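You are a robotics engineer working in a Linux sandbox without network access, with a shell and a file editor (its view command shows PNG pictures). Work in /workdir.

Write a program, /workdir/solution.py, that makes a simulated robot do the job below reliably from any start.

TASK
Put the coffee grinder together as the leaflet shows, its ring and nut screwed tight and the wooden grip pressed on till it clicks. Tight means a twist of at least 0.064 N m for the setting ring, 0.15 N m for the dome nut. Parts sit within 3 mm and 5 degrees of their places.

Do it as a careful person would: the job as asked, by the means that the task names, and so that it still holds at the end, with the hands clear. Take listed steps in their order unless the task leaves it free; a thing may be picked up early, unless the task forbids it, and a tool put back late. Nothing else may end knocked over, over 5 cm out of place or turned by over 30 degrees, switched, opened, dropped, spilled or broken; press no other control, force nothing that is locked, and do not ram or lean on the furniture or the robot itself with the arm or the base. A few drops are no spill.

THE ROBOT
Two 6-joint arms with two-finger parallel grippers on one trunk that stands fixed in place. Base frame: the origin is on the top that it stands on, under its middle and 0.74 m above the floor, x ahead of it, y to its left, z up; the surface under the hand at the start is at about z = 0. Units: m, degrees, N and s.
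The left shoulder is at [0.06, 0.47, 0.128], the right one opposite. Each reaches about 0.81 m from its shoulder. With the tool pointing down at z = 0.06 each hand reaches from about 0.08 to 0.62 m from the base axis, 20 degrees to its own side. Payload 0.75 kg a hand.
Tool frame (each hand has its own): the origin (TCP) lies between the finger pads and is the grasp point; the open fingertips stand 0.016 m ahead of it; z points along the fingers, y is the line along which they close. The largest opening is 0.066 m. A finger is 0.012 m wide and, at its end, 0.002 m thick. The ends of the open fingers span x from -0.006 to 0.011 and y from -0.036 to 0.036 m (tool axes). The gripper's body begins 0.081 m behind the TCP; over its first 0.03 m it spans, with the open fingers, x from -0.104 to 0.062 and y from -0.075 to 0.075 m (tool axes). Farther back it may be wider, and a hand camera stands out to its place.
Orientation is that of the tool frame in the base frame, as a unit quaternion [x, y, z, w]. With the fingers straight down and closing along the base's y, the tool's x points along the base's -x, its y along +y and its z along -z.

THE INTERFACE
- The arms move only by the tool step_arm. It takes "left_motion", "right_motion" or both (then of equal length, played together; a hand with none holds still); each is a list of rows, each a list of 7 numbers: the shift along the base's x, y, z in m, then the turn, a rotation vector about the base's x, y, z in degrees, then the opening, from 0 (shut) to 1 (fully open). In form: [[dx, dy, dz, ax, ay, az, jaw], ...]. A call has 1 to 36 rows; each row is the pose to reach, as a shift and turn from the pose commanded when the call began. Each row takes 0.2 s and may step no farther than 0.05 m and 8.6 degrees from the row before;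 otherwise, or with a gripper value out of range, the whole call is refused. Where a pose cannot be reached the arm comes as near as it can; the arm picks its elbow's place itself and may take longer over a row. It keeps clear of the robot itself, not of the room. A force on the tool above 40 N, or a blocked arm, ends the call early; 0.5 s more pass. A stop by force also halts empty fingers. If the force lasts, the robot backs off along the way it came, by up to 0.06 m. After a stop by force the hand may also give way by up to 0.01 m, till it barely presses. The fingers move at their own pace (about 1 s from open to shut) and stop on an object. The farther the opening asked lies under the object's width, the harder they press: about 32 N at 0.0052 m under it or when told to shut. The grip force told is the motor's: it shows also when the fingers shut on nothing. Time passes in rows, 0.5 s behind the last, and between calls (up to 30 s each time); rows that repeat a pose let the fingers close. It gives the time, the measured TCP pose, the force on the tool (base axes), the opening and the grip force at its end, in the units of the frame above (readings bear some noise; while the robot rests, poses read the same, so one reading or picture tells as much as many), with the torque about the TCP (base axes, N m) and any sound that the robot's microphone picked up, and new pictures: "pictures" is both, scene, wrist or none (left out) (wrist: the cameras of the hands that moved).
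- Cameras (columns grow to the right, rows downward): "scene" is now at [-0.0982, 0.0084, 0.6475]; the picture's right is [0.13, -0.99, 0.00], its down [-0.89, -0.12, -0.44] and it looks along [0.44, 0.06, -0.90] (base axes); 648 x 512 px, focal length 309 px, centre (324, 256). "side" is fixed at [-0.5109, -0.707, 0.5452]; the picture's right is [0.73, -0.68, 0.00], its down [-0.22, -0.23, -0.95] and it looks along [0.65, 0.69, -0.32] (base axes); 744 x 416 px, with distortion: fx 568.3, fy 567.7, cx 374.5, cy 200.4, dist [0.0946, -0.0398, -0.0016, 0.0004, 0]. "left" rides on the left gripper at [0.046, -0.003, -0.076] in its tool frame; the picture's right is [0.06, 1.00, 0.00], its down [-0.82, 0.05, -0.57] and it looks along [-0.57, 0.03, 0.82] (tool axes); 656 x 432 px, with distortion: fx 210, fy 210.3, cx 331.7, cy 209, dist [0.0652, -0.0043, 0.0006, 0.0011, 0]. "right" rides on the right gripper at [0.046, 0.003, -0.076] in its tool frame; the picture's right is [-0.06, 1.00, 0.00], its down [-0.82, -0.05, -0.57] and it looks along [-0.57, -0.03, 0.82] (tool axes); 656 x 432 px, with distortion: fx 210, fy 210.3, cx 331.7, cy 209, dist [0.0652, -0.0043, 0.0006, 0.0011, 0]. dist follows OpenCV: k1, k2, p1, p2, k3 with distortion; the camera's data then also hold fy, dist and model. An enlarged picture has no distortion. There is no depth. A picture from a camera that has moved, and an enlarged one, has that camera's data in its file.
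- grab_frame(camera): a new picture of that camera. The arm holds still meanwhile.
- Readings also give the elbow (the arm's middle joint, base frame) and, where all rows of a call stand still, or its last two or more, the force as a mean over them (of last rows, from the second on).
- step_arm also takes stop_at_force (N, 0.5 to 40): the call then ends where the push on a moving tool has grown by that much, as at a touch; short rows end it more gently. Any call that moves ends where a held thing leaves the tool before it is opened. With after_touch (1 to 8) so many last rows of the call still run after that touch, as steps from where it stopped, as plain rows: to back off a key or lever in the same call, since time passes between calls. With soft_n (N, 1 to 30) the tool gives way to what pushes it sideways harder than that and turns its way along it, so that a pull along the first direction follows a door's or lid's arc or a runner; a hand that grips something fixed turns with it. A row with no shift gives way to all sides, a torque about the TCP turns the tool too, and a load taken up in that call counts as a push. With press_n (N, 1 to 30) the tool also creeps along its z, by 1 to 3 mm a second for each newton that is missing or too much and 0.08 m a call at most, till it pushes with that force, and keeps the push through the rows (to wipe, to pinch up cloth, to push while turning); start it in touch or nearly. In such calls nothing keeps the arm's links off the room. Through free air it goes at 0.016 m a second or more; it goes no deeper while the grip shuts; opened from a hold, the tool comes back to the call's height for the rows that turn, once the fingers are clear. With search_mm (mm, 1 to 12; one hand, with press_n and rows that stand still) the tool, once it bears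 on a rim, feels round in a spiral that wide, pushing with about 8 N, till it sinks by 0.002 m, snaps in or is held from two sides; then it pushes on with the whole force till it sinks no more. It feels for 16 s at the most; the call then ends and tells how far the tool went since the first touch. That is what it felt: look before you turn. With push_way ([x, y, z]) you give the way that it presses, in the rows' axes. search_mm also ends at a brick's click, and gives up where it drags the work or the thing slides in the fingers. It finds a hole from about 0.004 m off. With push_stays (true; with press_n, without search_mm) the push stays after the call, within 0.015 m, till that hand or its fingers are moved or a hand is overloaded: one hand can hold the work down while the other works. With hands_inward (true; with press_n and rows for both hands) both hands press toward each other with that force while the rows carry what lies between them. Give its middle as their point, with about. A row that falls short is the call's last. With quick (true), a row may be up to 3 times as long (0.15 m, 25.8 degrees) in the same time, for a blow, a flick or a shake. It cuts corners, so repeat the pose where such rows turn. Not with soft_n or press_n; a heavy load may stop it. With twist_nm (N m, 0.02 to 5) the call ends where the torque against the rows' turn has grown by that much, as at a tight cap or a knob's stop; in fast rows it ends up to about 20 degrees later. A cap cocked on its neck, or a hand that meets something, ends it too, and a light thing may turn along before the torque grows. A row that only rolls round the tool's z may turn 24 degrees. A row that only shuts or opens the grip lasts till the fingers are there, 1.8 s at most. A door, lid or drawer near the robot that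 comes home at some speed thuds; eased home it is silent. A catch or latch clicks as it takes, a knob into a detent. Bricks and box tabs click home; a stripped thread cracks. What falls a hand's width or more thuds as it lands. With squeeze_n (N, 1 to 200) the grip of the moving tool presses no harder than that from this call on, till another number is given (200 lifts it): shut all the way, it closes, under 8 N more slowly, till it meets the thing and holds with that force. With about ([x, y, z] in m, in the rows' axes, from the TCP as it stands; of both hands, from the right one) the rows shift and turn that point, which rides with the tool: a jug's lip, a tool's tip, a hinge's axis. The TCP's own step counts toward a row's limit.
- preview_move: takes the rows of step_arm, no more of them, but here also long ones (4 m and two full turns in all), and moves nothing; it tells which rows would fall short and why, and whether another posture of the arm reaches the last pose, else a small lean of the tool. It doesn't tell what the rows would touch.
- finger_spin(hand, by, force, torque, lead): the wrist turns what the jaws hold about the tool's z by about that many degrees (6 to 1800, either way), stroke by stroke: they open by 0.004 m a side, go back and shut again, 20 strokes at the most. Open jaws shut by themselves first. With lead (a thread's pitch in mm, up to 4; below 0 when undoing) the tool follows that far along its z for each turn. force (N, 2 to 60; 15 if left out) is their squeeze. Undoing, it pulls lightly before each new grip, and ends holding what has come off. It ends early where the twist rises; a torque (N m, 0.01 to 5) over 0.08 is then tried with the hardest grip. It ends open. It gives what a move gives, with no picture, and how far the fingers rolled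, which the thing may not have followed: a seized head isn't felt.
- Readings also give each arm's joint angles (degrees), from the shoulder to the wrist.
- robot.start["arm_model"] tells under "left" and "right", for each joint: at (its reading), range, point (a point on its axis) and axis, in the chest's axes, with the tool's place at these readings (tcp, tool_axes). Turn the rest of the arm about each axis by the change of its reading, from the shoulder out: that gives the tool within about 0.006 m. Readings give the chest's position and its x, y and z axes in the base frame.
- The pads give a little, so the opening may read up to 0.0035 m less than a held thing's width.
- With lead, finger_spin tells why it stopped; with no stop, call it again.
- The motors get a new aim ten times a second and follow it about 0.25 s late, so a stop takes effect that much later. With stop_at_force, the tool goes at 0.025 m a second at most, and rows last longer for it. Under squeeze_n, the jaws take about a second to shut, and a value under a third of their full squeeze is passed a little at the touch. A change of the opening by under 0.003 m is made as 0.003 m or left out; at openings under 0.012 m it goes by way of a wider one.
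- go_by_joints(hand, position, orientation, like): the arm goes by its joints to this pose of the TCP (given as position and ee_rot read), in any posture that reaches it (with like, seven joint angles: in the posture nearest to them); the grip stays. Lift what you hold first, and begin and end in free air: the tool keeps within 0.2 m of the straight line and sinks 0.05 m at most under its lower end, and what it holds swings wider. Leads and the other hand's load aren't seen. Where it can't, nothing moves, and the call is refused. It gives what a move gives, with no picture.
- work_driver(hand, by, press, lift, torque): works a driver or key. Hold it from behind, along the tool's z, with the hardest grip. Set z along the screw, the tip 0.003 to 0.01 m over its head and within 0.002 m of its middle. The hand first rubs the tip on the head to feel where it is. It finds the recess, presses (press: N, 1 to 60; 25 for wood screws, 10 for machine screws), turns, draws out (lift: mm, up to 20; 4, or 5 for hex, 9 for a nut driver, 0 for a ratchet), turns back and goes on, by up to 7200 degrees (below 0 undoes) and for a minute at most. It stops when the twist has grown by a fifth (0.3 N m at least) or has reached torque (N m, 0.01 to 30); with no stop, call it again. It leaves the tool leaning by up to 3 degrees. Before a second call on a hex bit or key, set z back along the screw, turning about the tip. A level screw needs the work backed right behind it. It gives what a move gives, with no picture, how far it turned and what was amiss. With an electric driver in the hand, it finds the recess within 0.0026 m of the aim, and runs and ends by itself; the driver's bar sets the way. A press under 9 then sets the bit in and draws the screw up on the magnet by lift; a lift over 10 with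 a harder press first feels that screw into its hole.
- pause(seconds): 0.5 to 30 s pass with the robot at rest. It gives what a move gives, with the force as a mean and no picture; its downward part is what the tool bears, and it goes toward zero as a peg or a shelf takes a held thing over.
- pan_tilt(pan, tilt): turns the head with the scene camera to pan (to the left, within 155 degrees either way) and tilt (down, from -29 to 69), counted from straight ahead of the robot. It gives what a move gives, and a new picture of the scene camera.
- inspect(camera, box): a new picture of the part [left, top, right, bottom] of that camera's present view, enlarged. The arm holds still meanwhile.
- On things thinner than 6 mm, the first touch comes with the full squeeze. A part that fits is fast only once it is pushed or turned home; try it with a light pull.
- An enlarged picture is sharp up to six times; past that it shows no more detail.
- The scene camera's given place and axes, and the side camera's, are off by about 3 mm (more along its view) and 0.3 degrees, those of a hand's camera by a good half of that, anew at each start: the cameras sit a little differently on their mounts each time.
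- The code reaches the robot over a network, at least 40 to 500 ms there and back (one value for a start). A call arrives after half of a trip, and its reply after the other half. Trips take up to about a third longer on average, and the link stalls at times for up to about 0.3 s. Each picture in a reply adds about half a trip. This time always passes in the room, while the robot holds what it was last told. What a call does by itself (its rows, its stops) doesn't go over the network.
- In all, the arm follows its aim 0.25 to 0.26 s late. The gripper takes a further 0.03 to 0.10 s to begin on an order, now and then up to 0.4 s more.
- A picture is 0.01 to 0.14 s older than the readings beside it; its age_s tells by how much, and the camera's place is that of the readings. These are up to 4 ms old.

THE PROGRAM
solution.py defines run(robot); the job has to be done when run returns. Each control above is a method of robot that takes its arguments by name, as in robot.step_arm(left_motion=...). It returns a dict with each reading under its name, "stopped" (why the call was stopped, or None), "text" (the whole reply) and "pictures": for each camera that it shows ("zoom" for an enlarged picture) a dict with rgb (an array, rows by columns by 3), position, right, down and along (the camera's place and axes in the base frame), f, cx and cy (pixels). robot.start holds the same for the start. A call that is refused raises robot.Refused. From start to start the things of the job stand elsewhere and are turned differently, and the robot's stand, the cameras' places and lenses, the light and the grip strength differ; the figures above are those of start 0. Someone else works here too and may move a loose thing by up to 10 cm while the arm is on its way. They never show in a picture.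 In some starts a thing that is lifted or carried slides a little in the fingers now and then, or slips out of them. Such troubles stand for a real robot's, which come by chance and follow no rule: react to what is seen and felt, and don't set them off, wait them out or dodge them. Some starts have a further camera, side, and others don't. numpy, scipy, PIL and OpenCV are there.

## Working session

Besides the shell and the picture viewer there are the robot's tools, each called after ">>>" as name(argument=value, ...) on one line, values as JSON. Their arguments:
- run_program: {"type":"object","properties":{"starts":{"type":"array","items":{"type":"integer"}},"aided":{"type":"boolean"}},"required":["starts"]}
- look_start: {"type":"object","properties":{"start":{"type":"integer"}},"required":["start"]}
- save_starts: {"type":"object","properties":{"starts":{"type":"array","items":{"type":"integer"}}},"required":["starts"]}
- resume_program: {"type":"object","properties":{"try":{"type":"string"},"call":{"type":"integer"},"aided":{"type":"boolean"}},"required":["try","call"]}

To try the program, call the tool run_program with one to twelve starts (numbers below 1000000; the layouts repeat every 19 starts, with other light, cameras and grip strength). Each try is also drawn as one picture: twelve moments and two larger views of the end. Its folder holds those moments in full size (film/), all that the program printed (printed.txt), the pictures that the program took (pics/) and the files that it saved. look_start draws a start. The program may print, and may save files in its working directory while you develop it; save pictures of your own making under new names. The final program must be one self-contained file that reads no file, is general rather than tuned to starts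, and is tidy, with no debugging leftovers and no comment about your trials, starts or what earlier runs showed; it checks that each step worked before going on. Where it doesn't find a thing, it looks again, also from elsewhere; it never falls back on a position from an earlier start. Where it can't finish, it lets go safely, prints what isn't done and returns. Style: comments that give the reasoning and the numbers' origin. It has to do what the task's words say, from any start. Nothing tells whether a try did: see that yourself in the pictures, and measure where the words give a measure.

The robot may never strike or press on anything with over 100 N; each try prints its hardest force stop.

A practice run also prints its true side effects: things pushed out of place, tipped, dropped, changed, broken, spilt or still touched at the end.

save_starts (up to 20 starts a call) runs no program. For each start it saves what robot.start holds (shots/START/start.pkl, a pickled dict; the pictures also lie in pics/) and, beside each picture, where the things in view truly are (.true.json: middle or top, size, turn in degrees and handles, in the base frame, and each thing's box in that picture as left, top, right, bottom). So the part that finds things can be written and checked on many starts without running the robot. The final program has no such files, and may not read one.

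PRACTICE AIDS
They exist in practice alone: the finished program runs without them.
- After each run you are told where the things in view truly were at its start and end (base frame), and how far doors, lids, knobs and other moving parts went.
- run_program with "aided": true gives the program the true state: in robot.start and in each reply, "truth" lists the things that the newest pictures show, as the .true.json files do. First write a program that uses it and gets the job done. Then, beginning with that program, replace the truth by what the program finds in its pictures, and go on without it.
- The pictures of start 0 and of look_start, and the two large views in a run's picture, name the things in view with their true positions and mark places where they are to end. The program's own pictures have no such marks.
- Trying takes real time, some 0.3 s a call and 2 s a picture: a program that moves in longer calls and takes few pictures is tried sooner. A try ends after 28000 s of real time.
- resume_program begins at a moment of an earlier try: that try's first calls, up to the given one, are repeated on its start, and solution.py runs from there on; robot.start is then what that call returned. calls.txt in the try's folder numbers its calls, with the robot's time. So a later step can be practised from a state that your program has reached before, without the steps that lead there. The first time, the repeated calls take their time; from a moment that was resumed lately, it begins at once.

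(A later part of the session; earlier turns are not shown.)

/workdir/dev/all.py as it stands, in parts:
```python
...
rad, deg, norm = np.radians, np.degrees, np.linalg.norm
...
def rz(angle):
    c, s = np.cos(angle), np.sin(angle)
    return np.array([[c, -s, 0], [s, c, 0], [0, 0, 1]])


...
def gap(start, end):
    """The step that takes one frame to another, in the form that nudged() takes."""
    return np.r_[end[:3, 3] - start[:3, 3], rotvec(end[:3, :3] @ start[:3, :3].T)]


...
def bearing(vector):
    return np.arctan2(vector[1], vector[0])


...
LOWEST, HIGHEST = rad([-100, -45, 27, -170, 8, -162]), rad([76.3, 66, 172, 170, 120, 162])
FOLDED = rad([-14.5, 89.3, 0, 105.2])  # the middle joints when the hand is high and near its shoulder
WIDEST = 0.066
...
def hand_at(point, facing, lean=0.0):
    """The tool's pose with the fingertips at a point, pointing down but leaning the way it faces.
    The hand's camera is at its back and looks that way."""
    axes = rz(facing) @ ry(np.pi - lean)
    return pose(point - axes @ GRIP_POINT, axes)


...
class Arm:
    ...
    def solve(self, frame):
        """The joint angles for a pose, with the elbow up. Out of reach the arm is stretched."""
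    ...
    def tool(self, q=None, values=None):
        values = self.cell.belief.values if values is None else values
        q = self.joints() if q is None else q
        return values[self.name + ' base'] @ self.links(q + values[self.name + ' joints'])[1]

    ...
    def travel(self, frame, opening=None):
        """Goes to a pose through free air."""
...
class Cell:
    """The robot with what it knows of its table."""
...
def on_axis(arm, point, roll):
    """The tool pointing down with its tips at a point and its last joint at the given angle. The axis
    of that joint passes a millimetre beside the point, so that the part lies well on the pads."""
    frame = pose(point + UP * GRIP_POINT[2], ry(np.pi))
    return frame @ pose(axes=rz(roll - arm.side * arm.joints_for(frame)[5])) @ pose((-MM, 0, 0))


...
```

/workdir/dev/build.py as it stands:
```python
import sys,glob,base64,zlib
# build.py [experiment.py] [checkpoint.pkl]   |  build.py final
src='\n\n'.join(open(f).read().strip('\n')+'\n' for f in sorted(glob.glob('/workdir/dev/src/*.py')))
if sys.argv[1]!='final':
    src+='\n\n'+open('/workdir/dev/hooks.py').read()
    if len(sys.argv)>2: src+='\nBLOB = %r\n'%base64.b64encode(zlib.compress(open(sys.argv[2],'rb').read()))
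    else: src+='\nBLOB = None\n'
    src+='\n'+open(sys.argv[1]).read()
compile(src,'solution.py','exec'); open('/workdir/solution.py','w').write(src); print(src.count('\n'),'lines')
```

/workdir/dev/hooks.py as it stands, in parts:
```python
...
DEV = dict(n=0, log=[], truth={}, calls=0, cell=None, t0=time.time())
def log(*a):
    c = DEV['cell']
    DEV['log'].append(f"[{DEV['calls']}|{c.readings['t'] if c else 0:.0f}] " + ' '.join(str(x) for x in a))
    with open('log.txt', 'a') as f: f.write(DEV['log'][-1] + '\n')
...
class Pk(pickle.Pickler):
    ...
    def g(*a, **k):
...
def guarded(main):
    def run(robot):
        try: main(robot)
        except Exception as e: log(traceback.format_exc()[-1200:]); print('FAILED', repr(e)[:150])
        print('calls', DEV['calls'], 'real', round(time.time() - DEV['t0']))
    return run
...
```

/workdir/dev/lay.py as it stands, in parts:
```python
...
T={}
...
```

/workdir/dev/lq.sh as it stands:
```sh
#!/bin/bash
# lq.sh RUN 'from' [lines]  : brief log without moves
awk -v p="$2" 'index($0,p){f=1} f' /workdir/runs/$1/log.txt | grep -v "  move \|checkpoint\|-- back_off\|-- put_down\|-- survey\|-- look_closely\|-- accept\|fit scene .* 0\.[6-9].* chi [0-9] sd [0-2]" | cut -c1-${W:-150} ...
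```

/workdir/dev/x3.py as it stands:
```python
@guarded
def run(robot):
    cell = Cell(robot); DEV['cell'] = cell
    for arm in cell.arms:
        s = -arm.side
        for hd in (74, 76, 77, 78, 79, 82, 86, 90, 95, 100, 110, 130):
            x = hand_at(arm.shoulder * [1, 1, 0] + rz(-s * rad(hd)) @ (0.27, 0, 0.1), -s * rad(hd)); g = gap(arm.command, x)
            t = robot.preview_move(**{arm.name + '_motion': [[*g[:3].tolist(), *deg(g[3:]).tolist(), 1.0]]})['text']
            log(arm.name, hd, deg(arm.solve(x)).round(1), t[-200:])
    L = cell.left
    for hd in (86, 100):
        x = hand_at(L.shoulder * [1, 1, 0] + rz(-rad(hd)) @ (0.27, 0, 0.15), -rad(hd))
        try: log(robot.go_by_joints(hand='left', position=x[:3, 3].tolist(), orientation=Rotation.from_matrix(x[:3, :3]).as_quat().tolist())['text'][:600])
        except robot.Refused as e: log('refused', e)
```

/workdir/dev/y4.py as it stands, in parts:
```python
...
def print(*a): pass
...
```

```bash
cd /workdir/dev; ./lq.sh 029_start70 '===== drop grounds' 40 | cut -c1-200
```

```text
[473|916] ===== drop grounds drawer
[473|916] -- close_on left hand grounds drawer
[473|916]    grasp lean -15 facing 6
[476|925]   fit left grounds drawer 0.79 chi 6 sd 1.7 d [2.9 2.7 1.4] [-0.  -0.   0.1] f0476_3_l_drawer.jpg
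[478|927]   fit left grounds drawer 0.72 chi 1 sd 0.3 d [-0.   0.1  0.3] [ 0. -0. -0.] f0478_4_l_drawer.jpg
[479|929]   >> step_arm None left hand out of reach, approached as far as the arm can: row 1 (row 1: the arm would meet the robot's body; short by 0.0
[479|929] TROUBLE the left hand met something over the grounds drawer
[492|939]   fit scene ring burr 0.14 chi 9 sd 1.3 d [ 3.3  3.3 -1.5] [ 0.  0. -0.] f0492_2_s_burr.jpg
[508|939]    place [ 20. 819.  23.] {ring burr}
[509|966]   >> step_arm None left hand out of reach, approached as far as the arm can: row 4 (row 4: the arm would meet the robot's body; short by 0.0
[509|966] TROUBLE the left hand was stopped on its way
[509|966]    place [121. 620.  10.] {ring burr}
[512|971]   fit left ring burr 0.80 chi 0 sd 3.0 d [ 0.1 -0.3 -0.2] [ 0.   0.4 -0.6] f0512_9_l_burr.jpg
[512|971]   fit left ring burr 0.83 chi 0 sd 3.0 d [ 0.1 -0.3 -0.2] [ 0.   1.9 -2.7] f0512_0_l_burr.jpg
[512|971]   fit left ring burr 0.78 chi 0 sd 3.0 d [ 0.1 -0.3 -0.2] [ 0.1  0.4 -0.6] f0512_1_l_burr.jpg
[512|971]   fit left ring burr 0.76 chi 3 sd 3.1 d [0.1 1.1 0.6] [  0.4  40.3 -57.2] f0512_2_l_burr.jpg
[512|971]   fit left ring burr 0.76 chi 0 sd 3.1 d [ 0.1 -0.2 -0.3] [ 0.3  3.  -4.4] f0512_3_l_burr.jpg
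[512|971]   fit left ring burr 0.76 chi 0 sd 3.1 d [0.1 1.1 0.6] [ 0.3 -1.8  2.4] f0512_4_l_burr.jpg
[512|971]    accept ring burr 0.83 123 tilt 0
[513|971]   fit left ring burr 0.85 chi 0 sd 3.0 d [ 0.1 -0.2 -0.3] [ 0.   1.7 -2.5] f0513_5_l_burr.jpg
[513|971] ring burr: believed [121.2 619.9   0.1] yaw 46.1 lean 0.0 | true(513) [118. 615.   0.] yaw -133.0 tilt 0 top 0.024
[513|971] grinder body: believed [327.5 199.7  -0.1] yaw -61.3 lean 0.1 | true(513) [327. 197.   0.] yaw 119.0 tilt 0 top 0.098
[513|971] -- close_on left hand grounds drawer
[513|971]    grasp lean 30 facing -174
[518|992]   fit left grounds drawer 0.70 chi 3 sd 1.5 d [-1.1 -1.2 -1.7] [-0.1 -0.  -0. ] f0518_6_l_drawer.jpg
[519|994]   >> step_arm None left hand out of reach, approached as far as the arm can: row 2 (row 2: the arm would meet the robot's body; short by 0.0
[519|994] TROUBLE the left hand met something over the grounds drawer
[531|1005]   fit scene ring burr 0.12 chi 3 sd 1.2 d [ 1.7  1.9 -0.9] [-0.  0. -0.] f0531_4_s_burr.jpg
[547|1005]    place [ 19. 818.  23.] {ring burr}
[548|1029]   >> step_arm None left hand out of reach, approached as far as the arm can: row 4 (row 4: the arm would meet the robot's body; short by 0.
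[548|1029] TROUBLE the left hand was stopped on its way
[548|1029]    place [121. 619.  10.] {ring burr}
[551|1035]   fit left ring burr 0.79 chi 1 sd 3.0 d [-0.2 -0.2 -0.2] [ 0.1  2.8 -3.9] f0551_1_l_burr.jpg
[551|1035]   fit left ring burr 0.79 chi 0 sd 3.0 d [-0.2 -0.3 -0.2] [ 0.  -1.5  2.1] f0551_2_l_burr.jpg
[551|1035]   fit left ring burr 0.83 chi 0 sd 3.0 d [-0.2 -0.3 -0.2] [ 0.1  1.9 -2.6] f0551_3_l_burr.jpg
[551|1035]   fit left ring burr 0.75 chi 2 sd 3.0 d [-0.2 -0.2 -0.4] [  0.7  40.6 -57. ] f0551_4_l_burr.jpg
[551|1035]   fit left ring burr 0.77 chi 0 sd 3.0 d [-0.2  1.1  0.6] [ 0.2 -5.5  7.5] f0551_5_l_burr.jpg
[551|1035]   fit left ring burr 0.77 chi 0 sd 3.0 d [-0.2 -0.2 -0.4] [ 0.3  2.9 -4.2] f0551_6_l_burr.jpg
[551|1035]    accept ring burr 0.83 126 tilt 0
[552|1035]   fit left ring burr 0.85 chi 0 sd 3.0 d [-0.2 -0.2 -0.3] [ 0.1  1.7 -2.4] f0552_7_l_burr.jpg
```

```bash
cd /workdir/runs; grep -l "would meet the robot" */log.txt | tr '\n' ' '; echo; grep -h -A1 "would meet the robot" 029_start70/log.txt | cut -c1-330 | head -40
```

```text
012_start25/log.txt 012_start44/log.txt 012_start6/log.txt 013_start6/log.txt 015_start3/log.txt 024_start0/log.txt 028_start57/log.txt 028_start60/log.txt 029_start70/log.txt 029_start71/log.txt 029_start76/log.txt 029_start77/log.txt 029_start80/log.txt 
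[65|98]   >> step_arm None left hand out of reach, approached as far as the arm can: row 3 (row 3: the arm would meet the robot's body; short by 0.005 m and 1.0 degrees)
[65|98]   move l n=10 at [197.2 747.1 225.4] miss [149.6 -30.9 143. ] [ -0.   -1.8 -20.5] F [-0.9, -0.8, 1.2] w 66.0
--
[73|120]   >> step_arm None left hand out of reach, approached as far as the arm can: row 4 (row 4: the arm would meet the robot's body; short by 0.032 m and 6.0 degrees)
[73|120]   move l n=11 at [198.5 747.2 226.8] miss [150.2 -36.3 144.2] [ -1.6  -1.4 -40.4] F [-0.1, 0.3, 3.0] w 66.0
--
[192|342]   >> step_arm None left hand out of reach, approached as far as the arm can: row 6 (row 6: the arm would meet the robot's body; short by 0.015 m and 2.0 degrees)
[192|342]   move l n=9 at [202.8 771.  129.9] miss [21.7 -7.  47. ] [-0.3 -0.3 -6.4] F [0.6, -0.5, 3.0] w 66.0
--
[194|344]   >> step_arm None left hand out of reach, approached as far as the arm can: row 1 (row 1: the arm would meet the robot's body; short by 0.045 m and 3.0 degrees)
[194|344]   move l n=4 at [202.1 770.9 128.8] miss [63.8 -5.7 46.1] [ 0.1 -0.7 -6.2] F [-0.4, 0.2, -1.0] w 66.0
--
[195|346]   >> step_arm None left hand out of reach, approached as far as the arm can: row 1 (row 1: the arm would meet the robot's body; short by 0.036 m and 2.0 degrees)
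[195|346]   move l n=41 at [201.9 769.8 131.9] miss [ -42.3  673.5 -126.2] [   2.3    5.4 -123.5] F [1.3, 0.8, -3.0] w 66.0
--
[222|368]   >> step_arm None left hand out of reach, approached as far as the arm can: row 4 (row 4: the arm would meet the robot's body; short by 0.033 m and 3.0 degrees)
[222|368]   move l n=11 at [199.1 748.2 230.1] miss [151.5 -29.4 147.5] [  0.5  -2.8 -20.4] F [0.2, 0.0, 2.0] w 66.0
--
[224|370]   >> step_arm None left hand out of reach, approached as far as the arm can: row 1 (row 1: the arm would meet the robot's body; short by 0.014 m and 4.0 degrees)
[224|370]   move l n=12 at [197.5 748.4 228.7] miss [155.9 -30.6 142.9] [-31.4  -2.2 -47.7] F [1.1, 3.3, 2.4] w 66.0
--
[271|433]   >> step_arm None left hand out of reach, approached as far as the arm can: row 4 (row 4: the arm would meet the robot's body; short by 0.033 m and 7.0 degrees)
[271|433]   move l n=11 at [196.3 741.  228. ] miss [157.8 -28.5 134.6] [ -1.3  -1.7 -41.2] F [0.6, 0.5, 2.4] w 66.0
--
[324|536]   >> step_arm None left hand out of reach, approached as far as the arm can: row 4 (row 4: the arm would meet the robot's body; short by 0.033 m and 6.0 degrees)
[324|536]   move l n=11 at [195.9 741.9 228.9] miss [159.3 -27.  135.2] [ -1.5  -1.6 -40.9] F [0.1, 0.3, 2.9] w 66.0
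--
[479|929]   >> step_arm None left hand out of reach, approached as far as the arm can: row 1 (row 1: the arm would meet the robot's body; short by 0.003 m and 0.0 degrees)
[479|929]   move l n=2 at [111.9 323.3  43.4] miss [ 1.3 -1.1 12.5] [-0.1 -0.1  0.3] F [0.8, 0.4, 3.0] w 66.0
--
[509|966]   >> step_arm None left hand out of reach, approached as far as the arm can: row 4 (row 4: the arm would meet the robot's body; short by 0.03 m and 6.0 degrees)
[509|966]   move l n=11 at [193.2 743.  224.6] miss [151.1 -28.5 130.9] [ -1.9  -1.6 -40.6] F [0.7, 0.3, 1.7] w 66.0
--
[519|994]   >> step_arm None left hand out of reach, approached as far as the arm can: row 2 (row 2: the arm would meet the robot's body; short by 0.003 m and 0.0 degrees)
[519|994]   move l n=2 at [110.6 323.8  52.9] miss [-0.6 -0.1  4.1] [ 0.  -0.2  0. ] F [0.7, -0.1, 2.6] w 66.0
--
[548|1029]   >> step_arm None left hand out of reach, approached as far as the arm can: row 4 (row 4: the arm would meet the robot's body; short by 0.029 m and 6.0 degrees)
[548|1029]   move l n=11 at [193.2 742.8 226.8] miss [152.1 -28.8 132.9] [ -1.8  -1.4 -40.8] F [0.3, -0.5, 2.0] w 66.0
--
[558|1050]   >> step_arm None left hand out of reach, approached as far as the arm can: row 1 (row 1: the arm would meet the robot's body; short by 0.006 m and 0.0 degrees)
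```

```bash
cd /workdir/dev; cat lay.py | head -30; cat dry.py; cat d6.py
```

```text
import json,glob,numpy as np
T={}
for k in range(19):
    d={}
    for f in glob.glob(f'/workdir/shots/{k}/pics/*.true.json'):
        j=json.load(open(f)); j=j if isinstance(j,list) else j.get('things',j)
        for t in j: d[t['name']]=t
    T[k]=d
if __name__=='__main__':
    N=['grinder body','grounds drawer','ring burr','burr shaft','spring','copper hopper','setting ring','star washer','spacer','crank','dome nut','wooden grip']
    print('   '+' '.join(f'{n[-7:]:>9s}' for n in N))
    for k,d in T.items():
        print(f'{k:2d} '+' '.join(('%4.2f/%4.2f'%tuple(np.hypot(d[n]['centre'][0]-0.06,d[n]['centre'][1]-s) for s in (0.47,-0.47))).replace('0.','.').rjust(9) if n in d else ' '*9 for n in N), d['grinder body']['centre'][:2],d['grinder body']['yaw'])
    import cv2
    im=np.full((4*420,5*300,3),255,np.uint8)
    for k,d in T.items():
        o=np.array([(k%5)*300,(k//5)*420]); 
        P=lambda p:tuple(np.round(o+[p[0]*420+10,(0.66-p[1])*400]).astype(int))
        cv2.putText(im,str(k),tuple(o+[270,20]),0,0.6,(0,0,0))
        cv2.rectangle(im,tuple(o),tuple(o+[299,419]),(200,200,200))
        cv2.circle(im,P((0,0)),20,(0,0,0)); cv2.circle(im,P((0.06,0.47)),30,(0,0,0))
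        for n,t in d.items():
            if 'size' not in t: continue
            a=np.radians(t['yaw']); R=np.array([[np.cos(a),-np.sin(a)],[np.sin(a),np.cos(a)]]); s=np.array(t['size'][:2])/2; c=np.array(t['centre'][:2])
            if c[1]<-0.38: continue
            col={'grinder body':(0,0,160),'grounds drawer':(0,150,200),'copper hopper':(0,80,255),'ring burr':(90,90,90),'parts board':(0,180,0),'crank':(200,0,0),'burr shaft':(200,0,200)}.get(n,(0,0,0))
            cv2.polylines(im,[np.array([P(c+R@(s*u)) for u in ((1,1),(1,-1),(-1,-1),(-1,1))])],True,col)
            if n=='grinder body': cv2.arrowedLine(im,P(c),P(c+R@[0,-0.17]),col)
            if n in('spring','setting ring','spacer','dome nut','wooden grip','star washer'): cv2.putText(im,{'spring':'sp','setting ring':'R','spacer':'c','dome nut':'N','wooden grip':'G','star washer':'w'}[n],P(c+[0.015,0]),0,0.35,(0,0,0))
    cv2.imwrite('/workdir/pics/lay.png',im)
# kinematic dry run of the plan on the true layouts:  dry.py k...
import sys, glob, pickle, time
src = '\n\n'.join(open(f).read() for f in sorted(glob.glob('/workdir/dev/src/*.py')))
exec(compile(src, 'all.py', 'exec')); open('all.py', 'w').write(src)
from lay import T
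np.set_printoptions(precision=1, suppress=True, linewidth=200)
class Robot:
    class Refused(Exception): pass
LOG = []
def log(*a): LOG.append(' '.join(str(x) for x in a))
def setq(arm, q):
    f = arm.links(q)[1]; r = arm.cell.readings
    r[arm.name + '_position'] = f[:3, 3]; r[arm.name + '_ee_rot'] = Rotation.from_matrix(f[:3, :3]).as_quat(); arm.command = f
W = {}
def follow(self, path, free=True, **k):
    q = path[-1]; cell = self.cell
    if self.load and self.load not in (BODY, DRAWER):
        f = self.tool(q) @ cell.belief.values[self.load]
        floor = self.load.seat if norm((f - cell.frame_of(BODY))[:2, 3]) < (0.01 if self.load is not GRIP else 0.09) else 0
        if f[2, 3] < floor: q = self.joints_for(shifted(self.tool(q), UP * (floor - f[2, 3])))
    if free and len(path) > 3 and sys._getframe(1).f_code.co_name == 'travel':
        r = self.room(path).min()
        if r < 0.004: log(f'[tight {r * 1000:.0f} {sys._getframe(2).f_code.co_name}]')
    setq(self, q); W['rows'] = W.get('rows', 0) + len(path) + 5
    if self.opening > 0: cell.readings[self.name + '_grip_width'] = self.opening
    return True
def grip(self, opening, squeeze=200):
    self.opening = opening = min(opening, WIDEST); f = sys._getframe(1).f_locals
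    if 'pinch' in f: self.cell.snaps = 1
    self.cell.readings[self.name + '_grip_width'] = opening or (f['width'] if 'width' in f else f['part'].width if 'part' in f else 0.021)
Arm.follow, Arm.grip, Arm.resume = follow, grip, lambda self: None
Arm.send = lambda self, frames, **k: setq(self, self.solve(frames[-1])) or True
Cell.look = lambda *a, **k: True
tell_front = lambda cell: None
def see_crank(cell, arm): cell.belief.put(CRANK, pose(UP * CRANK.seat, rz(yaw_of(cell.belief.values[CRANK]))), spread(1, 1))
def wind(arm, tight):
    cell = arm.cell; p = NUT if NUT in cell.mounted() else RING; cell.belief.values[p][2, 3] -= 0.002
    return True
def traced(name, text):
    f = globals()[name]
    def g(*a, **k):
        t = time.time(); r = f(*a, **k); log(text(r, *a, **k)) ; return r
    globals()[name] = g
def brief(f): return f"({f[0, 3]:.2f},{f[1, 3]:.2f},{deg(yaw_of(f)):.0f})"
_c = close_on
def close_on(cell, arm, part, grasp, held):
    w = cell.frame_of(part) @ grasp; log(f"{part.name.split()[-1]}:{arm.name[0]}{deg(np.arctan2(-w[2, 0], -w[2, 2])):.0f}".replace('-0', '0') + '/' * (not np.allclose(grasp, held))); _c(cell, arm, part, grasp, held)
traced('set_down', lambda r, cell, arm, f: 'ASIDE' + brief(f) + ('' if is_upright(f) else f't{deg(lean_of(f)):.0f}'))
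traced('drag_body', lambda r, cell, arm, g, f: 'DRAG' + brief(f))
traced('spin', lambda r, cell, arm, part, *a: 'SPIN' + part.name.split()[-1])
traced('best_pinch', lambda r, cell, f: '-' if r[0] == np.inf else f'p{r[1].name[0]}{r[0]:.1f}')
def true_frame(part, t):
    F = pose(t['centre'], rz(rad(t['yaw']))); F[:3, 3] -= F[:3, :3] @ (part.shape.middle * [1, 1, 0]); F[2, 3] = t['foot_top_z'][0] if not (part is CRANK and t['tilt']) else 0.008
    return F
def make(k):
    robot = Robot(); robot.start = pickle.load(open(f'/workdir/shots/{k}/start.pkl', 'rb')); cell = Cell(robot)
    names = {p.name: p for p in PARTS + [BOARD]}; d = {**T[k], **EXTRA.get(k, {})}
    for n, t in d.items():
        if n in names: cell.note(names[n], true_frame(names[n], t), spread(0.1, 0.1))
    if BOARD not in cell.carriers: cell.note(BOARD, cell.frame_of(SHAFT) @ pose((-0.025, -0.08, -0.008)), spread(0.1, 0.1))
    cell.clutter = np.array([np.r_[t['centre'], np.abs(rz(rad(t['yaw']))) @ t['size'] / 2 + 0.01, 0] for n, t in d.items() if n not in names and 'size' in t]).reshape(-1, 7)
    return cell
EXTRA = {}
if __name__ == '__main__':
  for k in map(int, sys.argv[1:]):
    LOG.clear(); W.clear(); t0 = time.time(); cell = make(k); log(brief(cell.frame_of(BODY)))
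    try:
        make_way(cell)
        for name, step, part in STEPS: step(cell)
    except Trouble as t: log('TROUBLE', t)
    print(k, ' '.join(LOG), f"| {W['rows'] * 0.2:.0f}s cpu {time.time() - t0:.0f}", flush=True)
# dry run of standing fallen parts up: d6.py k...
from dry import *
import dry
for k in map(int, sys.argv[1:]):
    rng = np.random.default_rng(k)
    LOG.clear(); cell = make(k); make_way(cell); put_drawer_in(cell); LOG.clear()
    for name, step, part in STEPS[1:]:
        if part and part is not CRANK and len(part.tilts) > 1:
            t0 = time.time(); keep = cell.frame_of(part); tilt = rng.choice(part.tilts[1:])
            for _ in range(100):
                spot = (keep[:3, 3] + rng.normal(0, 0.04, 3)) * (1, 1, 0); f = resting(part, spot, rz(rng.uniform(0, 7)) @ ry(tilt) @ rz(rng.uniform(-0.5, 0.5)))
                pts = apply(f, part.hull)
                if cell.distance(np.column_stack([pts, np.zeros(len(pts))])[None], (TABLE, part, *cell.arms))[0] > 0: break
            cell.note(part, f, spread(0.1, 0.1)); LOG.clear(); log(f'{part.name.split()[-1]}@{deg(tilt):.0f}{brief(f)}')
            try:
                stand_up(cell)
                if part is SHAFT: step(cell)
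            except Trouble as t:
                log('TROUBLE', t)
                for a in cell.arms: a.load = None
                cell.note(part, keep, spread(0.1, 0.1))
            print(k, ' '.join(LOG), f'cpu {time.time() - t0:.0f}', flush=True)
        try:
            if part not in cell.mounted(): step(cell)
        except Trouble as t: print(k, 'LATER', t); break
```

```bash
cd /workdir/runs; awk '/===== drop grounds/{f=1} /===== drop star/{f=0} f' 029_start70/log.txt | grep -A9 "   grasp" | grep "grasp\|  move\|>>" | cut -c1-230 | head -70; python3 - <<'E'
import sys; sys.path.insert(0,'/workdir/dev')
from lay import T
import numpy as np
for k,d in T.items():
    s=[(np.hypot(t['centre'][0]-0.06,t['centre'][1]-0.47),n,t['centre'][:2],t['yaw']) for n,t in d.items() if 'size' in t]
    s.sort(); print(k,[(round(a,3),n,c,y) for a,n,c,y in s[:2]])
E
```

```text
[473|916]    grasp lean -15 facing 6
[475|925]   move l n=26 at [108.8 319.3  74.9] miss [ 0.3 -2.5  4.3] [-0.7 -0.2  0.3] F [-1.6, 0.7, -0.7] w 66.0
[477|927]   move l n=3 at [110.8 324.9  48.2] miss [-0.1  0.7 -0.2] [-0.1  0.1 -0.2] F [-1.2, 1.3, -1.2] w 66.0
[479|929]   >> step_arm None left hand out of reach, approached as far as the arm can: row 1 (row 1: the arm would meet the robot's body; short by 0.003 m and 0.0 degrees)
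[479|929]   move l n=2 at [111.9 323.3  43.4] miss [ 1.3 -1.1 12.5] [-0.1 -0.1  0.3] F [0.8, 0.4, 3.0] w 66.0
[482|933]   move l n=4 at [122.3 322.6  83.9] miss [-0.1 -1.7  2. ] [-0.4 -0.3  0.2] F [-0.5, 0.6, 0.5] w 66.0
[513|971]    grasp lean 30 facing -174
[517|992]   move l n=62 at [109.6 323.1  72.2] miss [0.  0.6 1.4] [-0.2 -0.1  0.2] F [-0.2, 0.0, -0.1] w 66.0
[519|994]   >> step_arm None left hand out of reach, approached as far as the arm can: row 2 (row 2: the arm would meet the robot's body; short by 0.003 m and 0.0 degrees)
[519|994]   move l n=2 at [110.6 323.8  52.9] miss [-0.6 -0.1  4.1] [ 0.  -0.2  0. ] F [0.7, -0.1, 2.6] w 66.0
[522|1004]   move l n=33 at [243.8 673.9 298.3] miss [ 0.3 -1.1 -0.1] [-0.3  0.1 -0.3] F [-0.2, -0.8, -1.4] w 66.0
[552|1035]    grasp lean -15 facing 6
[554|1046]   move l n=24 at [109.6 323.7  69.9] miss [-0.3  0.8 -0.3] [0.3 0.1 0.2] F [-0.1, 0.4, -1.9] w 66.0
[556|1048]   move l n=2 at [111.4 323.5  49.5] miss [0.6 0.  1.3] [-0.2 -0.  -0.3] F [-0.1, 0.4, 2.1] w 66.0
[558|1050]   >> step_arm None left hand out of reach, approached as far as the arm can: row 1 (row 1: the arm would meet the robot's body; short by 0.006 m and 0.0 degrees)
[558|1050]   move l n=2 at [112.1 322.6  46.5] miss [ 1.6 -0.7 15.7] [-0.7 -0.5  0.3] F [1.1, 0.5, 2.3] w 66.0
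[561|1054]   move l n=4 at [123.1 324.1  85.6] miss [0.5 0.1 0.7] [-0.3 -0.4  0.1] F [-1.3, 0.7, -1.3] w 66.0
[592|1092]    grasp lean 30 facing -174
[596|1112]   move l n=62 at [110.  324.3  70.8] miss [-0.1  1.4  0.1] [-0.1 -0.3 -0.1] F [0.1, 1.3, -0.8] w 66.0
[598|1114]   move l n=2 at [112.7 322.9  50.4] miss [ 1.6 -0.6  1.7] [-0.2 -0.2 -0.1] F [0.6, -1.5, 1.7] w 66.0
[600|1116]   >> step_arm None left hand out of reach, approached as far as the arm can: row 1 (row 1: the arm would meet the robot's body; short by 0.008 m and 1.0 degrees)
[600|1116]   move l n=2 at [113.4 322.6  49.7] miss [ 2.8 -0.8 16.8] [-0.2 -0.5  0.1] F [0.4, -0.4, 2.8] w 66.0
[603|1126]   move l n=33 at [245.2 675.3 297.4] miss [ 2.2  0.5 -1. ] [-0.4  0.2 -0.3] F [1.6, 0.9, 0.2] w 66.0
[633|1157]    grasp lean -15 facing 6
[635|1168]   move l n=24 at [110.8 323.6  70. ] miss [ 0.7  0.7 -0.2] [-0.2  0.1  0.1] F [-0.7, -2.0, -1.9] w 66.0
[637|1170]   move l n=2 at [110.9 323.4  48.4] miss [-0.  -0.2  0.3] [-0.2 -0.3  0.1] F [-0.9, 0.8, 0.7] w 66.0
[639|1172]   >> step_arm None left hand out of reach, approached as far as the arm can: row 1 (row 1: the arm would meet the robot's body; short by 0.004 m and 0.0 degrees)
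[639|1172]   move l n=2 at [111.5 322.5  44.1] miss [ 0.9 -1.  13.4] [-0.5 -0.5  0.3] F [-0.5, 0.1, 3.3] w 66.0
[642|1176]   move l n=4 at [119.9 323.9  81.6] miss [-1.2  0.2 -1. ] [-0.  -0.2 -0.2] F [-2.4, -0.2, -1.1] w 66.0
[673|1213]    grasp lean 30 facing -174
[677|1234]   move l n=62 at [111.2 322.3  70.9] miss [ 0.9 -0.8  0.2] [0.3 0.  0.3] F [3.0, -2.9, -0.4] w 66.0
[679|1236]   move l n=2 at [112.5 322.7  51.1] miss [ 1.5 -0.7  2.5] [-0.5 -0.8  0.2] F [0.3, 0.7, 2.6] w 66.0
[681|1238]   >> step_arm None left hand out of reach, approached as far as the arm can: row 1 (row 1: the arm would meet the robot's body; short by 0.01 m and 1.0 degrees)
[681|1238]   move l n=2 at [112.3 323.   50.9] miss [ 1.8 -0.4 18.1] [-0.3 -0.9  0.4] F [-1.0, 0.7, 2.9] w 66.0
[684|1248]   move l n=33 at [244.  675.5 294.6] miss [ 1.2  0.7 -3.9] [-0.8  0.5 -0.5] F [-0.4, -0.5, -1.9] w 66.0
[712|1278]    grasp lean -15 facing 6
[714|1289]   move l n=25 at [110.2 322.4  70.5] miss [-0.2 -0.7  0.3] [-0.2  0.1  0.2] F [-1.1, -0.6, -0.5] w 66.0
[716|1292]   move l n=2 at [112.1 323.3  48.1] miss [ 1.2 -0.1  0. ] [-0.2 -0.4 -0. ] F [-1.9, 0.7, -0.7] w 66.0
[718|1293]   >> step_arm None left hand out of reach, approached as far as the arm can: row 1 (row 1: the arm would meet the robot's body; short by 0.004 m and 0.0 degrees)
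[718|1293]   move l n=2 at [112.1 322.7  44.8] miss [ 1.6 -0.6 14. ] [-0.2 -0.2  0.1] F [-0.6, -0.4, 2.6] w 66.0
[721|1298]   move l n=4 at [121.9 324.1  82.3] miss [-0.4  0.  -0.9] [0.1 0.1 0. ] F [-0.4, -1.4, -0.1] w 66.0
[752|1335]    grasp lean 30 facing -174
[756|1355]   move l n=62 at [109.9 322.2  71.7] miss [-0.4 -1.   0.9] [-0.1  0.   0. ] F [1.6, -0.2, 0.3] w 66.0
[758|1358]   move l n=2 at [111.9 322.5  51.4] miss [ 1.2 -0.9  2.8] [-0.5 -0.4 -0.1] F [-0.1, -0.1, 1.8] w 66.0
[760|1359]   >> step_arm None left hand out of reach, approached as far as the arm can: row 1 (row 1: the arm would meet the robot's body; short by 0.008 m and 1.0 degrees)
[760|1359]   move l n=2 at [112.4 322.1  49.7] miss [ 2.  -1.3 16.9] [-0.5 -0.7  0.1] F [0.5, -0.6, 3.3] w 66.0
[763|1369]   move l n=33 at [244.3 676.1 295.8] miss [ 1.5  1.3 -2.6] [-0.6  0.4 -0.1] F [0.8, 0.8, 0.2] w 66.0
[793|1399]    grasp lean -15 facing 6
[795|1410]   move l n=25 at [110.3 321.8  70.7] miss [-0.1 -1.4  0.6] [-0.4 -0.2  0. ] F [-0.1, -2.4, -0.1] w 66.0
[797|1412]   move l n=2 at [109.4 324.3  48.3] miss [-1.3  1.1  0.2] [-0.   0.2 -0.3] F [-0.9, 0.7, -0.3] w 66.0
[799|1414]   >> step_arm None left hand out of reach, approached as far as the arm can: row 1 (row 1: the arm would meet the robot's body; short by 0.008 m and 1.0 degrees)
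[799|1414]   move l n=2 at [110.8 322.9  47. ] miss [ 0.2 -0.4 16.3] [-0.4 -0.4  0.1] F [-0.6, -0.3, 3.1] w 66.0
[802|1418]   move l n=4 at [120.  325.7  84.3] miss [-1.1  1.2 -0.6] [ 0.1 -0.1  0.3] F [1.8, -0.1, -0.7] w 66.0
[833|1455]    grasp lean 30 facing -174
[837|1475]   move l n=62 at [110.7 323.5  72.3] miss [0.2 0.2 1.7] [-0.2 -0.2 -0.3] F [-2.0, 1.2, 0.0] w 66.0
[839|1477]   >> step_arm None left hand out of reach, approached as far as the arm can: row 2 (row 2: the arm would meet the robot's body; short by 0.006 m and 0.0 degrees)
[839|1477]   move l n=2 at [111.2 323.5  54.7] miss [ 0.3 -0.   6. ] [-0.1 -0.1  0.3] F [0.0, -0.4, 2.3] w 66.0
[842|1487]   move l n=33 at [243.8 675.5 298. ] miss [ 0.9  0.8 -0.4] [-0.4  0.2  0.1] F [2.8, 0.6, 1.3] w 66.0
0 [(np.float64(0.141), 'ring burr', [0.082, 0.331], -63.0), (np.float64(0.24), 'grounds drawer', [0.215, 0.287], 30.0)]
1 [(np.float64(0.177), 'ring burr', [0.229, 0.522], -5.0), (np.float64(0.356), 'copper hopper', [0.409, 0.399], -21.0)]
2 [(np.float64(0.173), 'grounds drawer', [0.173, 0.339], 84.0), (np.float64(0.253), 'ring burr', [0.135, 0.228], -114.0)]
3 [(np.float64(0.174), 'ring burr', [0.019, 0.301], -138.0), (np.float64(0.217), 'grounds drawer', [0.154, 0.274], -70.0)]
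4 [(np.float64(0.174), 'ring burr', [0.234, 0.466], 167.0), (np.float64(0.212), 'grounds drawer', [0.238, 0.354], 108.0)]
5 [(np.float64(0.153), 'ring burr', [0.202, 0.527], 38.0), (np.float64(0.279), 'dome nut', [0.148, 0.205], -3.0)]
6 [(np.float64(0.241), 'setting ring', [0.179, 0.26], 90.0), (np.float64(0.266), 'grounds drawer', [0.285, 0.328], 107.0)]
7 [(np.float64(0.164), 'ring burr', [0.223, 0.455], -177.0), (np.float64(0.23), 'grounds drawer', [0.191, 0.281], -105.0)]
8 [(np.float64(0.237), 'ring burr', [0.296, 0.491], 13.0), (np.float64(0.296), 'grounds drawer', [0.247, 0.241], -38.0)]
9 [(np.float64(0.163), 'ring burr', [0.157, 0.339], 128.0), (np.float64(0.277), 'grounds drawer', [0.235, 0.255], 89.0)]
10 [(np.float64(0.249), 'grinder body', [0.145, 0.236], 68.0), (np.float64(0.275), 'ring burr', [0.319, 0.561], 0.0)]
11 [(np.float64(0.277), 'ring burr', [0.258, 0.277], -96.0), (np.float64(0.303), 'grounds drawer', [0.119, 0.173], -165.0)]
12 [(np.float64(0.18), 'ring burr', [0.122, 0.301], 161.0), (np.float64(0.215), 'copper hopper', [0.275, 0.48], 152.0)]
13 [(np.float64(0.156), 'ring burr', [0.118, 0.615], -133.0), (np.float64(0.157), 'grounds drawer', [0.107, 0.32], 96.0)]
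14 [(np.float64(0.19), 'copper hopper', [0.233, 0.549], -11.0), (np.float64(0.29), 'ring burr', [0.236, 0.24], 137.0)]
15 [(np.float64(0.187), 'ring burr', [0.196, 0.342], -95.0), (np.float64(0.282), 'grounds drawer', [0.342, 0.472], -93.0)]
16 [(np.float64(0.253), 'ring burr', [0.144, 0.231], 45.0), (np.float64(0.34), 'setting ring', [0.239, 0.181], 14.0)]
17 [(np.float64(0.15), 'grounds drawer', [0.203, 0.425], -10.0), (np.float64(0.351), 'ring burr', [0.2, 0.148], -75.0)]
18 [(np.float64(0.243), 'grounds drawer', [0.039, 0.228], 49.0), (np.float64(0.271), 'setting ring', [0.187, 0.231], -118.0)]
```

```bash
cd /workdir; grep -l preview dev/*.py; grep -rh -i -A3 "preview" runs/*/printed.txt | head -30 | cut -c1-400; ls runs | head -50 | tr '\n' ' '
```

```text
dev/x3.py
002_start0 003_start0 004_start0 004_start19 005_start0 006_start1 006_start11 006_start18 006_start3 006_start6 006_start7 007_start18 007_start3 007_start7 008_start3 008_start7 009_start7 010_start6 011_start6 012_start25 012_start44 012_start6 013_start6 014_start6 015_start3 016_start16 016_start35 016_start4 017_start35 018_start35 019_start35 020_start35 021_start35 022_start35 023_start35 024_start0 024_start14 024_start16 024_start2 024_start4 025_start1 025_start2 025_start4 026_start1 026_start2 027_start38 027_start40 027_start43 027_start45 027_start47 
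```

```bash
cd /workdir; ls runs/029_start70 | grep -v "^f0\|^f1\|^f2" | head -30; ls runs/029_start70/pics | head -20; ls shots/13/pics
```

```text
calls.txt
ck_01.pkl
ck_02.pkl
ck_dburr.pkl
ck_ddrawer.pkl
ck_dgrip.pkl
ck_dhopper.pkl
ck_dwasher.pkl
film
film.png
fits.pkl
log.txt
pics
printed.txt
solution.py
sum.txt
000_left.json
000_left.png
000_right.json
000_right.png
000_scene.json
000_scene.png
000_side.json
000_side.png
001_zoom.json
001_zoom.png
002_zoom.json
002_zoom.png
008_scene.json
008_scene.png
009_scene.json
009_scene.png
010_zoom.json
010_zoom.png
011_zoom.json
011_zoom.png
000_left.json
000_left.png
000_left.true.json
000_right.json
000_right.png
000_right.true.json
000_scene.json
000_scene.png
000_scene.true.json
000_side.json
000_side.png
000_side.true.json
```

View /workdir/runs/029_start70/pics/008_scene.png

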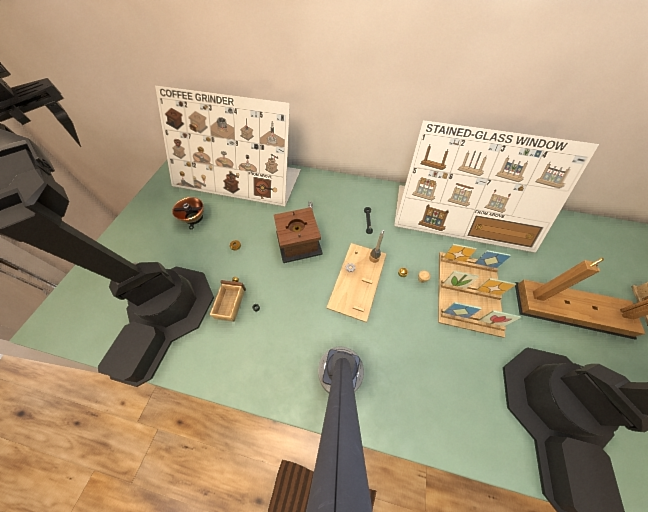

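```bash
cd /workdir; grep -n -B3 -A8 preview dev/x3.py | head -60; grep -rl "would fall short\|would reach\|preview" runs/00*/ --include=*.txt | head
```

```text
5-        s = -arm.side
6-        for hd in (74, 76, 77, 78, 79, 82, 86, 90, 95, 100, 110, 130):
7-            x = hand_at(arm.shoulder * [1, 1, 0] + rz(-s * rad(hd)) @ (0.27, 0, 0.1), -s * rad(hd)); g = gap(arm.command, x)
8:            t = robot.preview_move(**{arm.name + '_motion': [[*g[:3].tolist(), *deg(g[3:]).tolist(), 1.0]]})['text']
9-            log(arm.name, hd, deg(arm.solve(x)).round(1), t[-200:])
10-    L = cell.left
11-    for hd in (86, 100):
12-        x = hand_at(L.shoulder * [1, 1, 0] + rz(-rad(hd)) @ (0.27, 0, 0.15), -rad(hd))
13-        try: log(robot.go_by_joints(hand='left', position=x[:3, 3].tolist(), orientation=Rotation.from_matrix(x[:3, :3]).as_quat().tolist())['text'][:600])
14-        except robot.Refused as e: log('refused', e)
```

```bash
cd /workdir/runs; for r in 024_start0 028_start57 028_start60 029_start71 029_start76 029_start77 029_start80; do echo == $r; grep -B3 -A1 "would meet the robot" $r/log.txt | grep -v "fit \|^--" | cut -c1-200 | sed 's/step_arm None//; s/out of reach, approached as far as the arm can//' | head -8; done; grep -h "left [0-9]* \[" 00*/log.txt 00*/printed.txt | head -5 | cut -c1-400
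```

```text
== 024_start0
[92|169]   move l n=2 at [ 83.4 329.3  36.8] miss [ 1.2 -1.6  0.2] [-0.3 -0.2  0.2] F [-0.1, 0.2, -0.5] w 61.6
[94|170]   >>  left hand : row 2 (row 2: the arm would meet the robot's body; short by 0.008 m and 0.0 degrees)
[94|170]   move l n=2 at [ 82.4 328.8  28.6] miss [ 0.1 -2.   8.1] [-0.4 -0.3  0.3] F [1.2, -0.1, 3.0] w 61.6
[102|186]   move l n=2 at [ 81.4 331.5  37.5] miss [-0.8  0.6  0.9] [-0.3 -0.   0.1] F [-1.1, 1.9, 0.8] w 61.6
[104|187]   >>  left hand : row 2 (row 2: the arm would meet the robot's body; short by 0.01 m and 0.0 degrees)
[104|187]   move l n=2 at [ 81.8 330.5  31. ] miss [-0.5 -0.4 10.5] [-0.1 -0.2  0.1] F [0.5, 0.2, 2.8] w 61.6
[112|203]   move l n=2 at [ 81.9 331.8  37.9] miss [-0.1  0.9  1.3] [-0.1  0.1  0.1] F [0.4, 0.6, 0.8] w 61.6
[114|204]   >>  left hand : row 1 (row 1: the arm would meet the robot's body; short by 0.003 m and 0.0 degrees)
== 028_start57
[157|286]   move l n=2 at [ 81.  331.7  36.9] miss [ 0.  -0.4  0.3] [-0.2  0.3  0.2] F [0.4, 1.0, 0.8] w 62.0
[159|287]   >>  left hand : row 2 (row 2: the arm would meet the robot's body; short by 0.01 m and 0.0 degrees)
[159|287]   move l n=2 at [ 81.7 330.7  30.8] miss [ 0.7 -1.5 10.3] [-0.3  0.2 -0.1] F [0.4, -0.4, 2.6] w 62.0
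== 028_start60
[132|217]   move l n=2 at [ 19.2 299.2  37.6] miss [ 0.2 -0.   0.2] [-0.2  0.  -0.1] F [-0.5, 1.3, 0.7] w 61.4
[134|219]   >>  left hand : row 2 (row 2: the arm would meet the robot's body; short by 0.011 m and 0.0 degrees)
[134|219]   move l n=2 at [ 18.9 298.5  32.7] miss [-0.1 -0.9 11.3] [-0.2 -0.  -0.1] F [0.6, 0.6, 2.9] w 61.4
== 029_start71
[88|96] wooden grip: believed [264.   25.   14.3] yaw -30.0 lean 88.0 | true(88) [250. 144. -11.] yaw -66.0 tilt 72 top 0.039
[88|96] -- look_closely
[88|96]    place [ 237. -468.   14.] {wooden grip}
[90|110]   >>  right hand : row 21 (row 21: the arm would meet the robot's body; short by 0.028 m and 1.0 degrees)
[90|110]   move r n=45 at [ 188.3 -549.2  203.6] miss [-0.   4.1 49.7] [0.2 0.2 1.1] F [1.0, -3.2, 2.1] w 65.9
== 029_start76
[640|1636]   move l n=12 at [421.4 275.6 176.6] miss [ 0.4  0.7 -1.2] [ 0.1  0.1 -0.1] F [2.2, -1.3, -0.6] w 65.6
[641|1636] -- look_closely
[641|1636]    place [151. 693.  38.] {copper hopper}
[642|1648]   >>  left hand : row 20 (row 20: the arm would meet the robot's body; short by 0.011 m and 4.0 degrees)
[642|1648]   move l n=24 at [118.6 598.9 166.5] miss [ -7.9 -52.4  59.3] [ 0.7  0.2 -4.1] F [2.2, 3.9, 2.1] w 65.6
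[1106|3140]   move l n=12 at [427.1 234.6 175.7] miss [ 1.1 -1.5 -2.2] [ 0.2  0.1 -0. ] F [2.6, -2.3, 0.5] w 65.6
[1107|3140] -- look_closely
[1107|3140]    place [153. 692.  38.] {copper hopper}
== 029_start77
[302|514]   move l n=15 at [219.8 561.3 239.4] miss [-0.4 -0.5  1.1] [ 0.1 -0.  -0.2] F [2.0, 0.1, 0.5] w 65.9
[303|514] -- look_closely
[303|514]    place [168. 711.  20.] {grounds drawer}
[304|516]   >>  left hand : row 4 (row 4: the arm would meet the robot's body; short by 0.008 m and 2.0 degrees)
[304|516]   move l n=8 at [129.7 625.  207.3] miss [10.9 -0.8 47.4] [ 0.3 -0.   2.3] F [1.3, 2.6, 2.3] w 65.9
[2743|4617]   move l n=30 at [211.3 126.8  84.9] miss [-1.3  1.4  3.3] [-0.4 -0.4 -0.2] F [-0.7, -0.7, 1.2] w 65.9
[2744|4617] -- look_closely
[2744|4617]    place [145. 688.   8.] {dome nut}
== 029_start80
[893|1814]   move l n=28 at [434.5 176.5 152.1] miss [-0.8  0.6 -1.7] [ 0.3  0.2 -0.1] F [0.7, -1.3, -0.1] w 65.9
[894|1814] -- look_closely
[894|1814]    place [ 89. 659.  12.] {dome nut}
[896|1827]   >>  left hand : row 11 (row 11: the arm would meet the robot's body; short by 0.009 m and 3.0 degrees)
[896|1827]   move l n=40 at [126.2 606.  246. ] miss [-12.  -53.1 164.4] [ 0.3  0.2 -2.8] F [-0.3, -1.3, -3.1] w 65.9grep: 00*/log.txt: No such file or directory
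```

```bash
cd /workdir/dev; cat > y5.py <<'E'
def main(robot):
    cell = Cell(robot); DEV['cell'] = cell; L = cell.left
    rng = np.random.default_rng(int(abs(robot.start['left_position'][0]) * 1e5))
    cell.right.travel(cell.right.tool(np.r_[rad(-50), FOLDED, 0]))
    out = []
    def ok(f): q = L.solve(f); return np.all((q > LOWEST) & (q < HIGHEST + rad([0, 0, 6, 0, 0, 0])))
    for it in range(14):
        mast = it >= 11
        while True:
            hd = rad(rng.uniform(-76, 95)); roll = rad(rng.uniform(-150, 150))
            if mast: hd = rad(rng.uniform(-75, -55))
            base = on_axis(L, L.shoulder * (1, 1, 0) + rz(hd) @ (0.42 if mast else 0.28, 0, 0.16), roll)
            if ok(base) and base[1, 3] < 0.74: break
        L.opening = float(rng.choice([0.066, 0.066, 0.04, 0.02]))
        try: L.travel(base)
        except Trouble as t: log('T', t); continue
        facing0 = bearing(-base[:3, 0])
        for k in range(26):
            lean = rad(rng.choice([0, 0, 15, -15, 30, -30, 45, -45])); facing = facing0 + rad(rng.uniform(-35, 35)); z = rng.choice([0.01, 0.02, 0.03, 0.06, 0.1, 0.16, 0.22])
            h = hd + rad(rng.uniform(-12, 12))
            if mast:
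                b = rad(rng.uniform(0, 40)); frames = [hand_at(rz(b) @ (r, 0, z), facing, lean) for r in [0.24] + list(np.arange(0.22, 0.02, -0.006))]
            else: frames = [hand_at(L.shoulder * (1, 1, 0) + rz(h) @ (r, 0, z), facing, lean) for r in [0.3] + list(np.arange(0.275, 0.07, -0.006))]
            frames = list(itertools.takewhile(ok, frames))[:36]
            if len(frames) < 3: continue
            rows = [[*g[:3].tolist(), *deg(g[3:]).tolist(), L.opening / WIDEST] for g in (gap(L.command, f) for f in frames)]
            try: t = robot.preview_move(left_motion=rows)['text']
            except robot.Refused as e: t = 'REFUSED ' + str(e)
            out.append(dict(frames=frames, text=t, opening=L.opening, mast=mast))
        pickle.dump(out, open('prev.pkl', 'wb'))
run = guarded(main)
E
python3 build.py y5.py
```

```text
2663 lines
```

>>> run_program(starts=[10,16])

```text
start 10: the program ran to its end; ended at 174 s after 301 calls; force stops 0; side effects: none; picture: runs/030_start10/film.png
truly, at the start (base frame, m): grinder body middle [0.145, 0.236, 0.049], turned 68.0 degrees; grounds drawer middle [0.412, 0.136, 0.02], turned 128.0 degrees; ring burr middle [0.319, 0.561, 0.012], turned 0.0 degrees; burr shaft middle [0.394, -0.078, 0.075], turned -89.0 degrees; spring middle [0.373, 0.281, 0.012], turned -115.0 degrees; copper hopper middle [0.389, 0.404, 0.03], turned 145.0 degrees; star washer middle [0.333, -0.024, 0.02], turned -89.0 degrees; spacer middle [0.418, 0.035, 0.007], turned -163.0 degrees; crank middle [0.274, 0.075, 0.013], turned 118.0 degrees; setting ring middle [0.312, 0.253, 0.007], turned 175.0 degrees; dome nut middle [0.181, 0.11, 0.01], turned 19.0 degrees; wooden grip middle [0.267, -0.186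, 0.018], turned -35.0 degrees; amber pane middle [0.335, -0.393, 0.046], turned -90.0 degrees; tulip pane middle [0.25, -0.393, 0.046], turned -90.0 degrees; blue pane middle [0.42, -0.393, 0.046], turned -90.0 degrees; leaf pane middle [0.335, -0.307, 0.046], turned -90.0 degrees
truly, at the end (base frame, m): grinder body middle [0.145, 0.236, 0.049], turned 68.0 degrees; grounds drawer middle [0.412, 0.136, 0.02], turned 128.0 degrees; ring burr middle [0.319, 0.561, 0.012], turned 0.0 degrees; burr shaft middle [0.394, -0.078, 0.075], turned -89.0 degrees; spring middle [0.373, 0.281, 0.012], turned -115.0 degrees; copper hopper middle [0.389, 0.404, 0.03], turned 145.0 degrees; star washer middle [0.333, -0.024, 0.02], turned -89.0 degrees; spacer middle [0.418, 0.035, 0.007], turned -163.0 degrees; crank middle [0.274, 0.075, 0.013], turned 118.0 degrees; setting ring middle [0.312, 0.253, 0.007], turned 175.0 degrees; dome nut middle [0.181, 0.11, 0.01], turned 19.0 degrees; wooden grip middle [0.267, -0.186, 0.018], turned -35.0 degrees; parts board middle [0.314, -0.054, 0.015], turned -89.0 degrees; tulip pane middle [0.25, -0.393, 0.046], turned -90.0 degrees; amber pane middle [0.335, -0.393, 0.046], turned -90.0 degrees; blue pane middle [0.25, -0.307, 0.046], turned -90.0 degrees
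truly, parts that move: hall door handle turns from 0 (shut) to 40 (open) degrees: -0 at the start, -0 to -0 on the way, -0 at the end
calls 24 real 282

start 16: the program ran to its end; ended at 124 s after 329 calls; force stops 0; side effects: none; picture: runs/030_start16/film.png
truly, at the start (base frame, m): grinder body middle [0.201, -0.012, 0.049], turned 126.0 degrees; grounds drawer middle [0.361, 0.254, 0.02], turned -6.0 degrees; ring burr middle [0.144, 0.231, 0.012], turned 45.0 degrees; burr shaft middle [0.511, -0.099, 0.075], turned -62.0 degrees; spring middle [0.353, -0.353, 0.012], turned 171.0 degrees; copper hopper middle [0.403, 0.083, 0.03], turned 58.0 degrees; star washer middle [0.433, -0.079, 0.02], turned -62.0 degrees; spacer middle [0.424, -0.326, 0.007], turned 47.0 degrees; crank middle [0.332, -0.229, 0.017], turned 88.0 degrees; setting ring middle [0.239, 0.181, 0.007], turned 14.0 degrees; dome nut middle [0.477, -0.278, 0.01], turned 26.0 degrees; wooden grip middle [0.192, -0.266, 0.018], turned -45.0 degrees; parts board middle [0.429, -0.115, 0.015], turned -62.0 degrees; grinder leaflet middle [0.596, 0.244, 0.133], turned -88.0 degrees; leaf pane middle [0.335, -0.507, 0.046], turned -90.0 degrees; blue pane middle [0.25, -0.507, 0.046], turned -90.0 degrees
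truly, at the end (base frame, m): grinder body middle [0.201, -0.012, 0.049], turned 126.0 degrees; grounds drawer middle [0.361, 0.254, 0.02], turned -6.0 degrees; ring burr middle [0.144, 0.231, 0.012], turned 45.0 degrees; burr shaft middle [0.511, -0.099, 0.075], turned -62.0 degrees; spring middle [0.353, -0.353, 0.012], turned 171.0 degrees; copper hopper middle [0.403, 0.083, 0.03], turned 58.0 degrees; star washer middle [0.433, -0.079, 0.02], turned -62.0 degrees; spacer middle [0.424, -0.326, 0.007], turned 47.0 degrees; crank middle [0.332, -0.229, 0.017], turned 88.0 degrees; setting ring middle [0.239, 0.181, 0.007], turned 14.0 degrees; dome nut middle [0.477, -0.278, 0.01], turned 26.0 degrees; wooden grip middle [0.192, -0.266, 0.018], turned -45.0 degrees; tulip pane middle [0.25, -0.593, 0.046], turned -90.0 degrees; amber pane middle [0.335, -0.593, 0.046], turned -90.0 degrees; blue pane middle [0.25, -0.507, 0.046], turned -90.0 degrees; parts board middle [0.429, -0.115, 0.015], turned -62.0 degrees
calls 22 real 226
```

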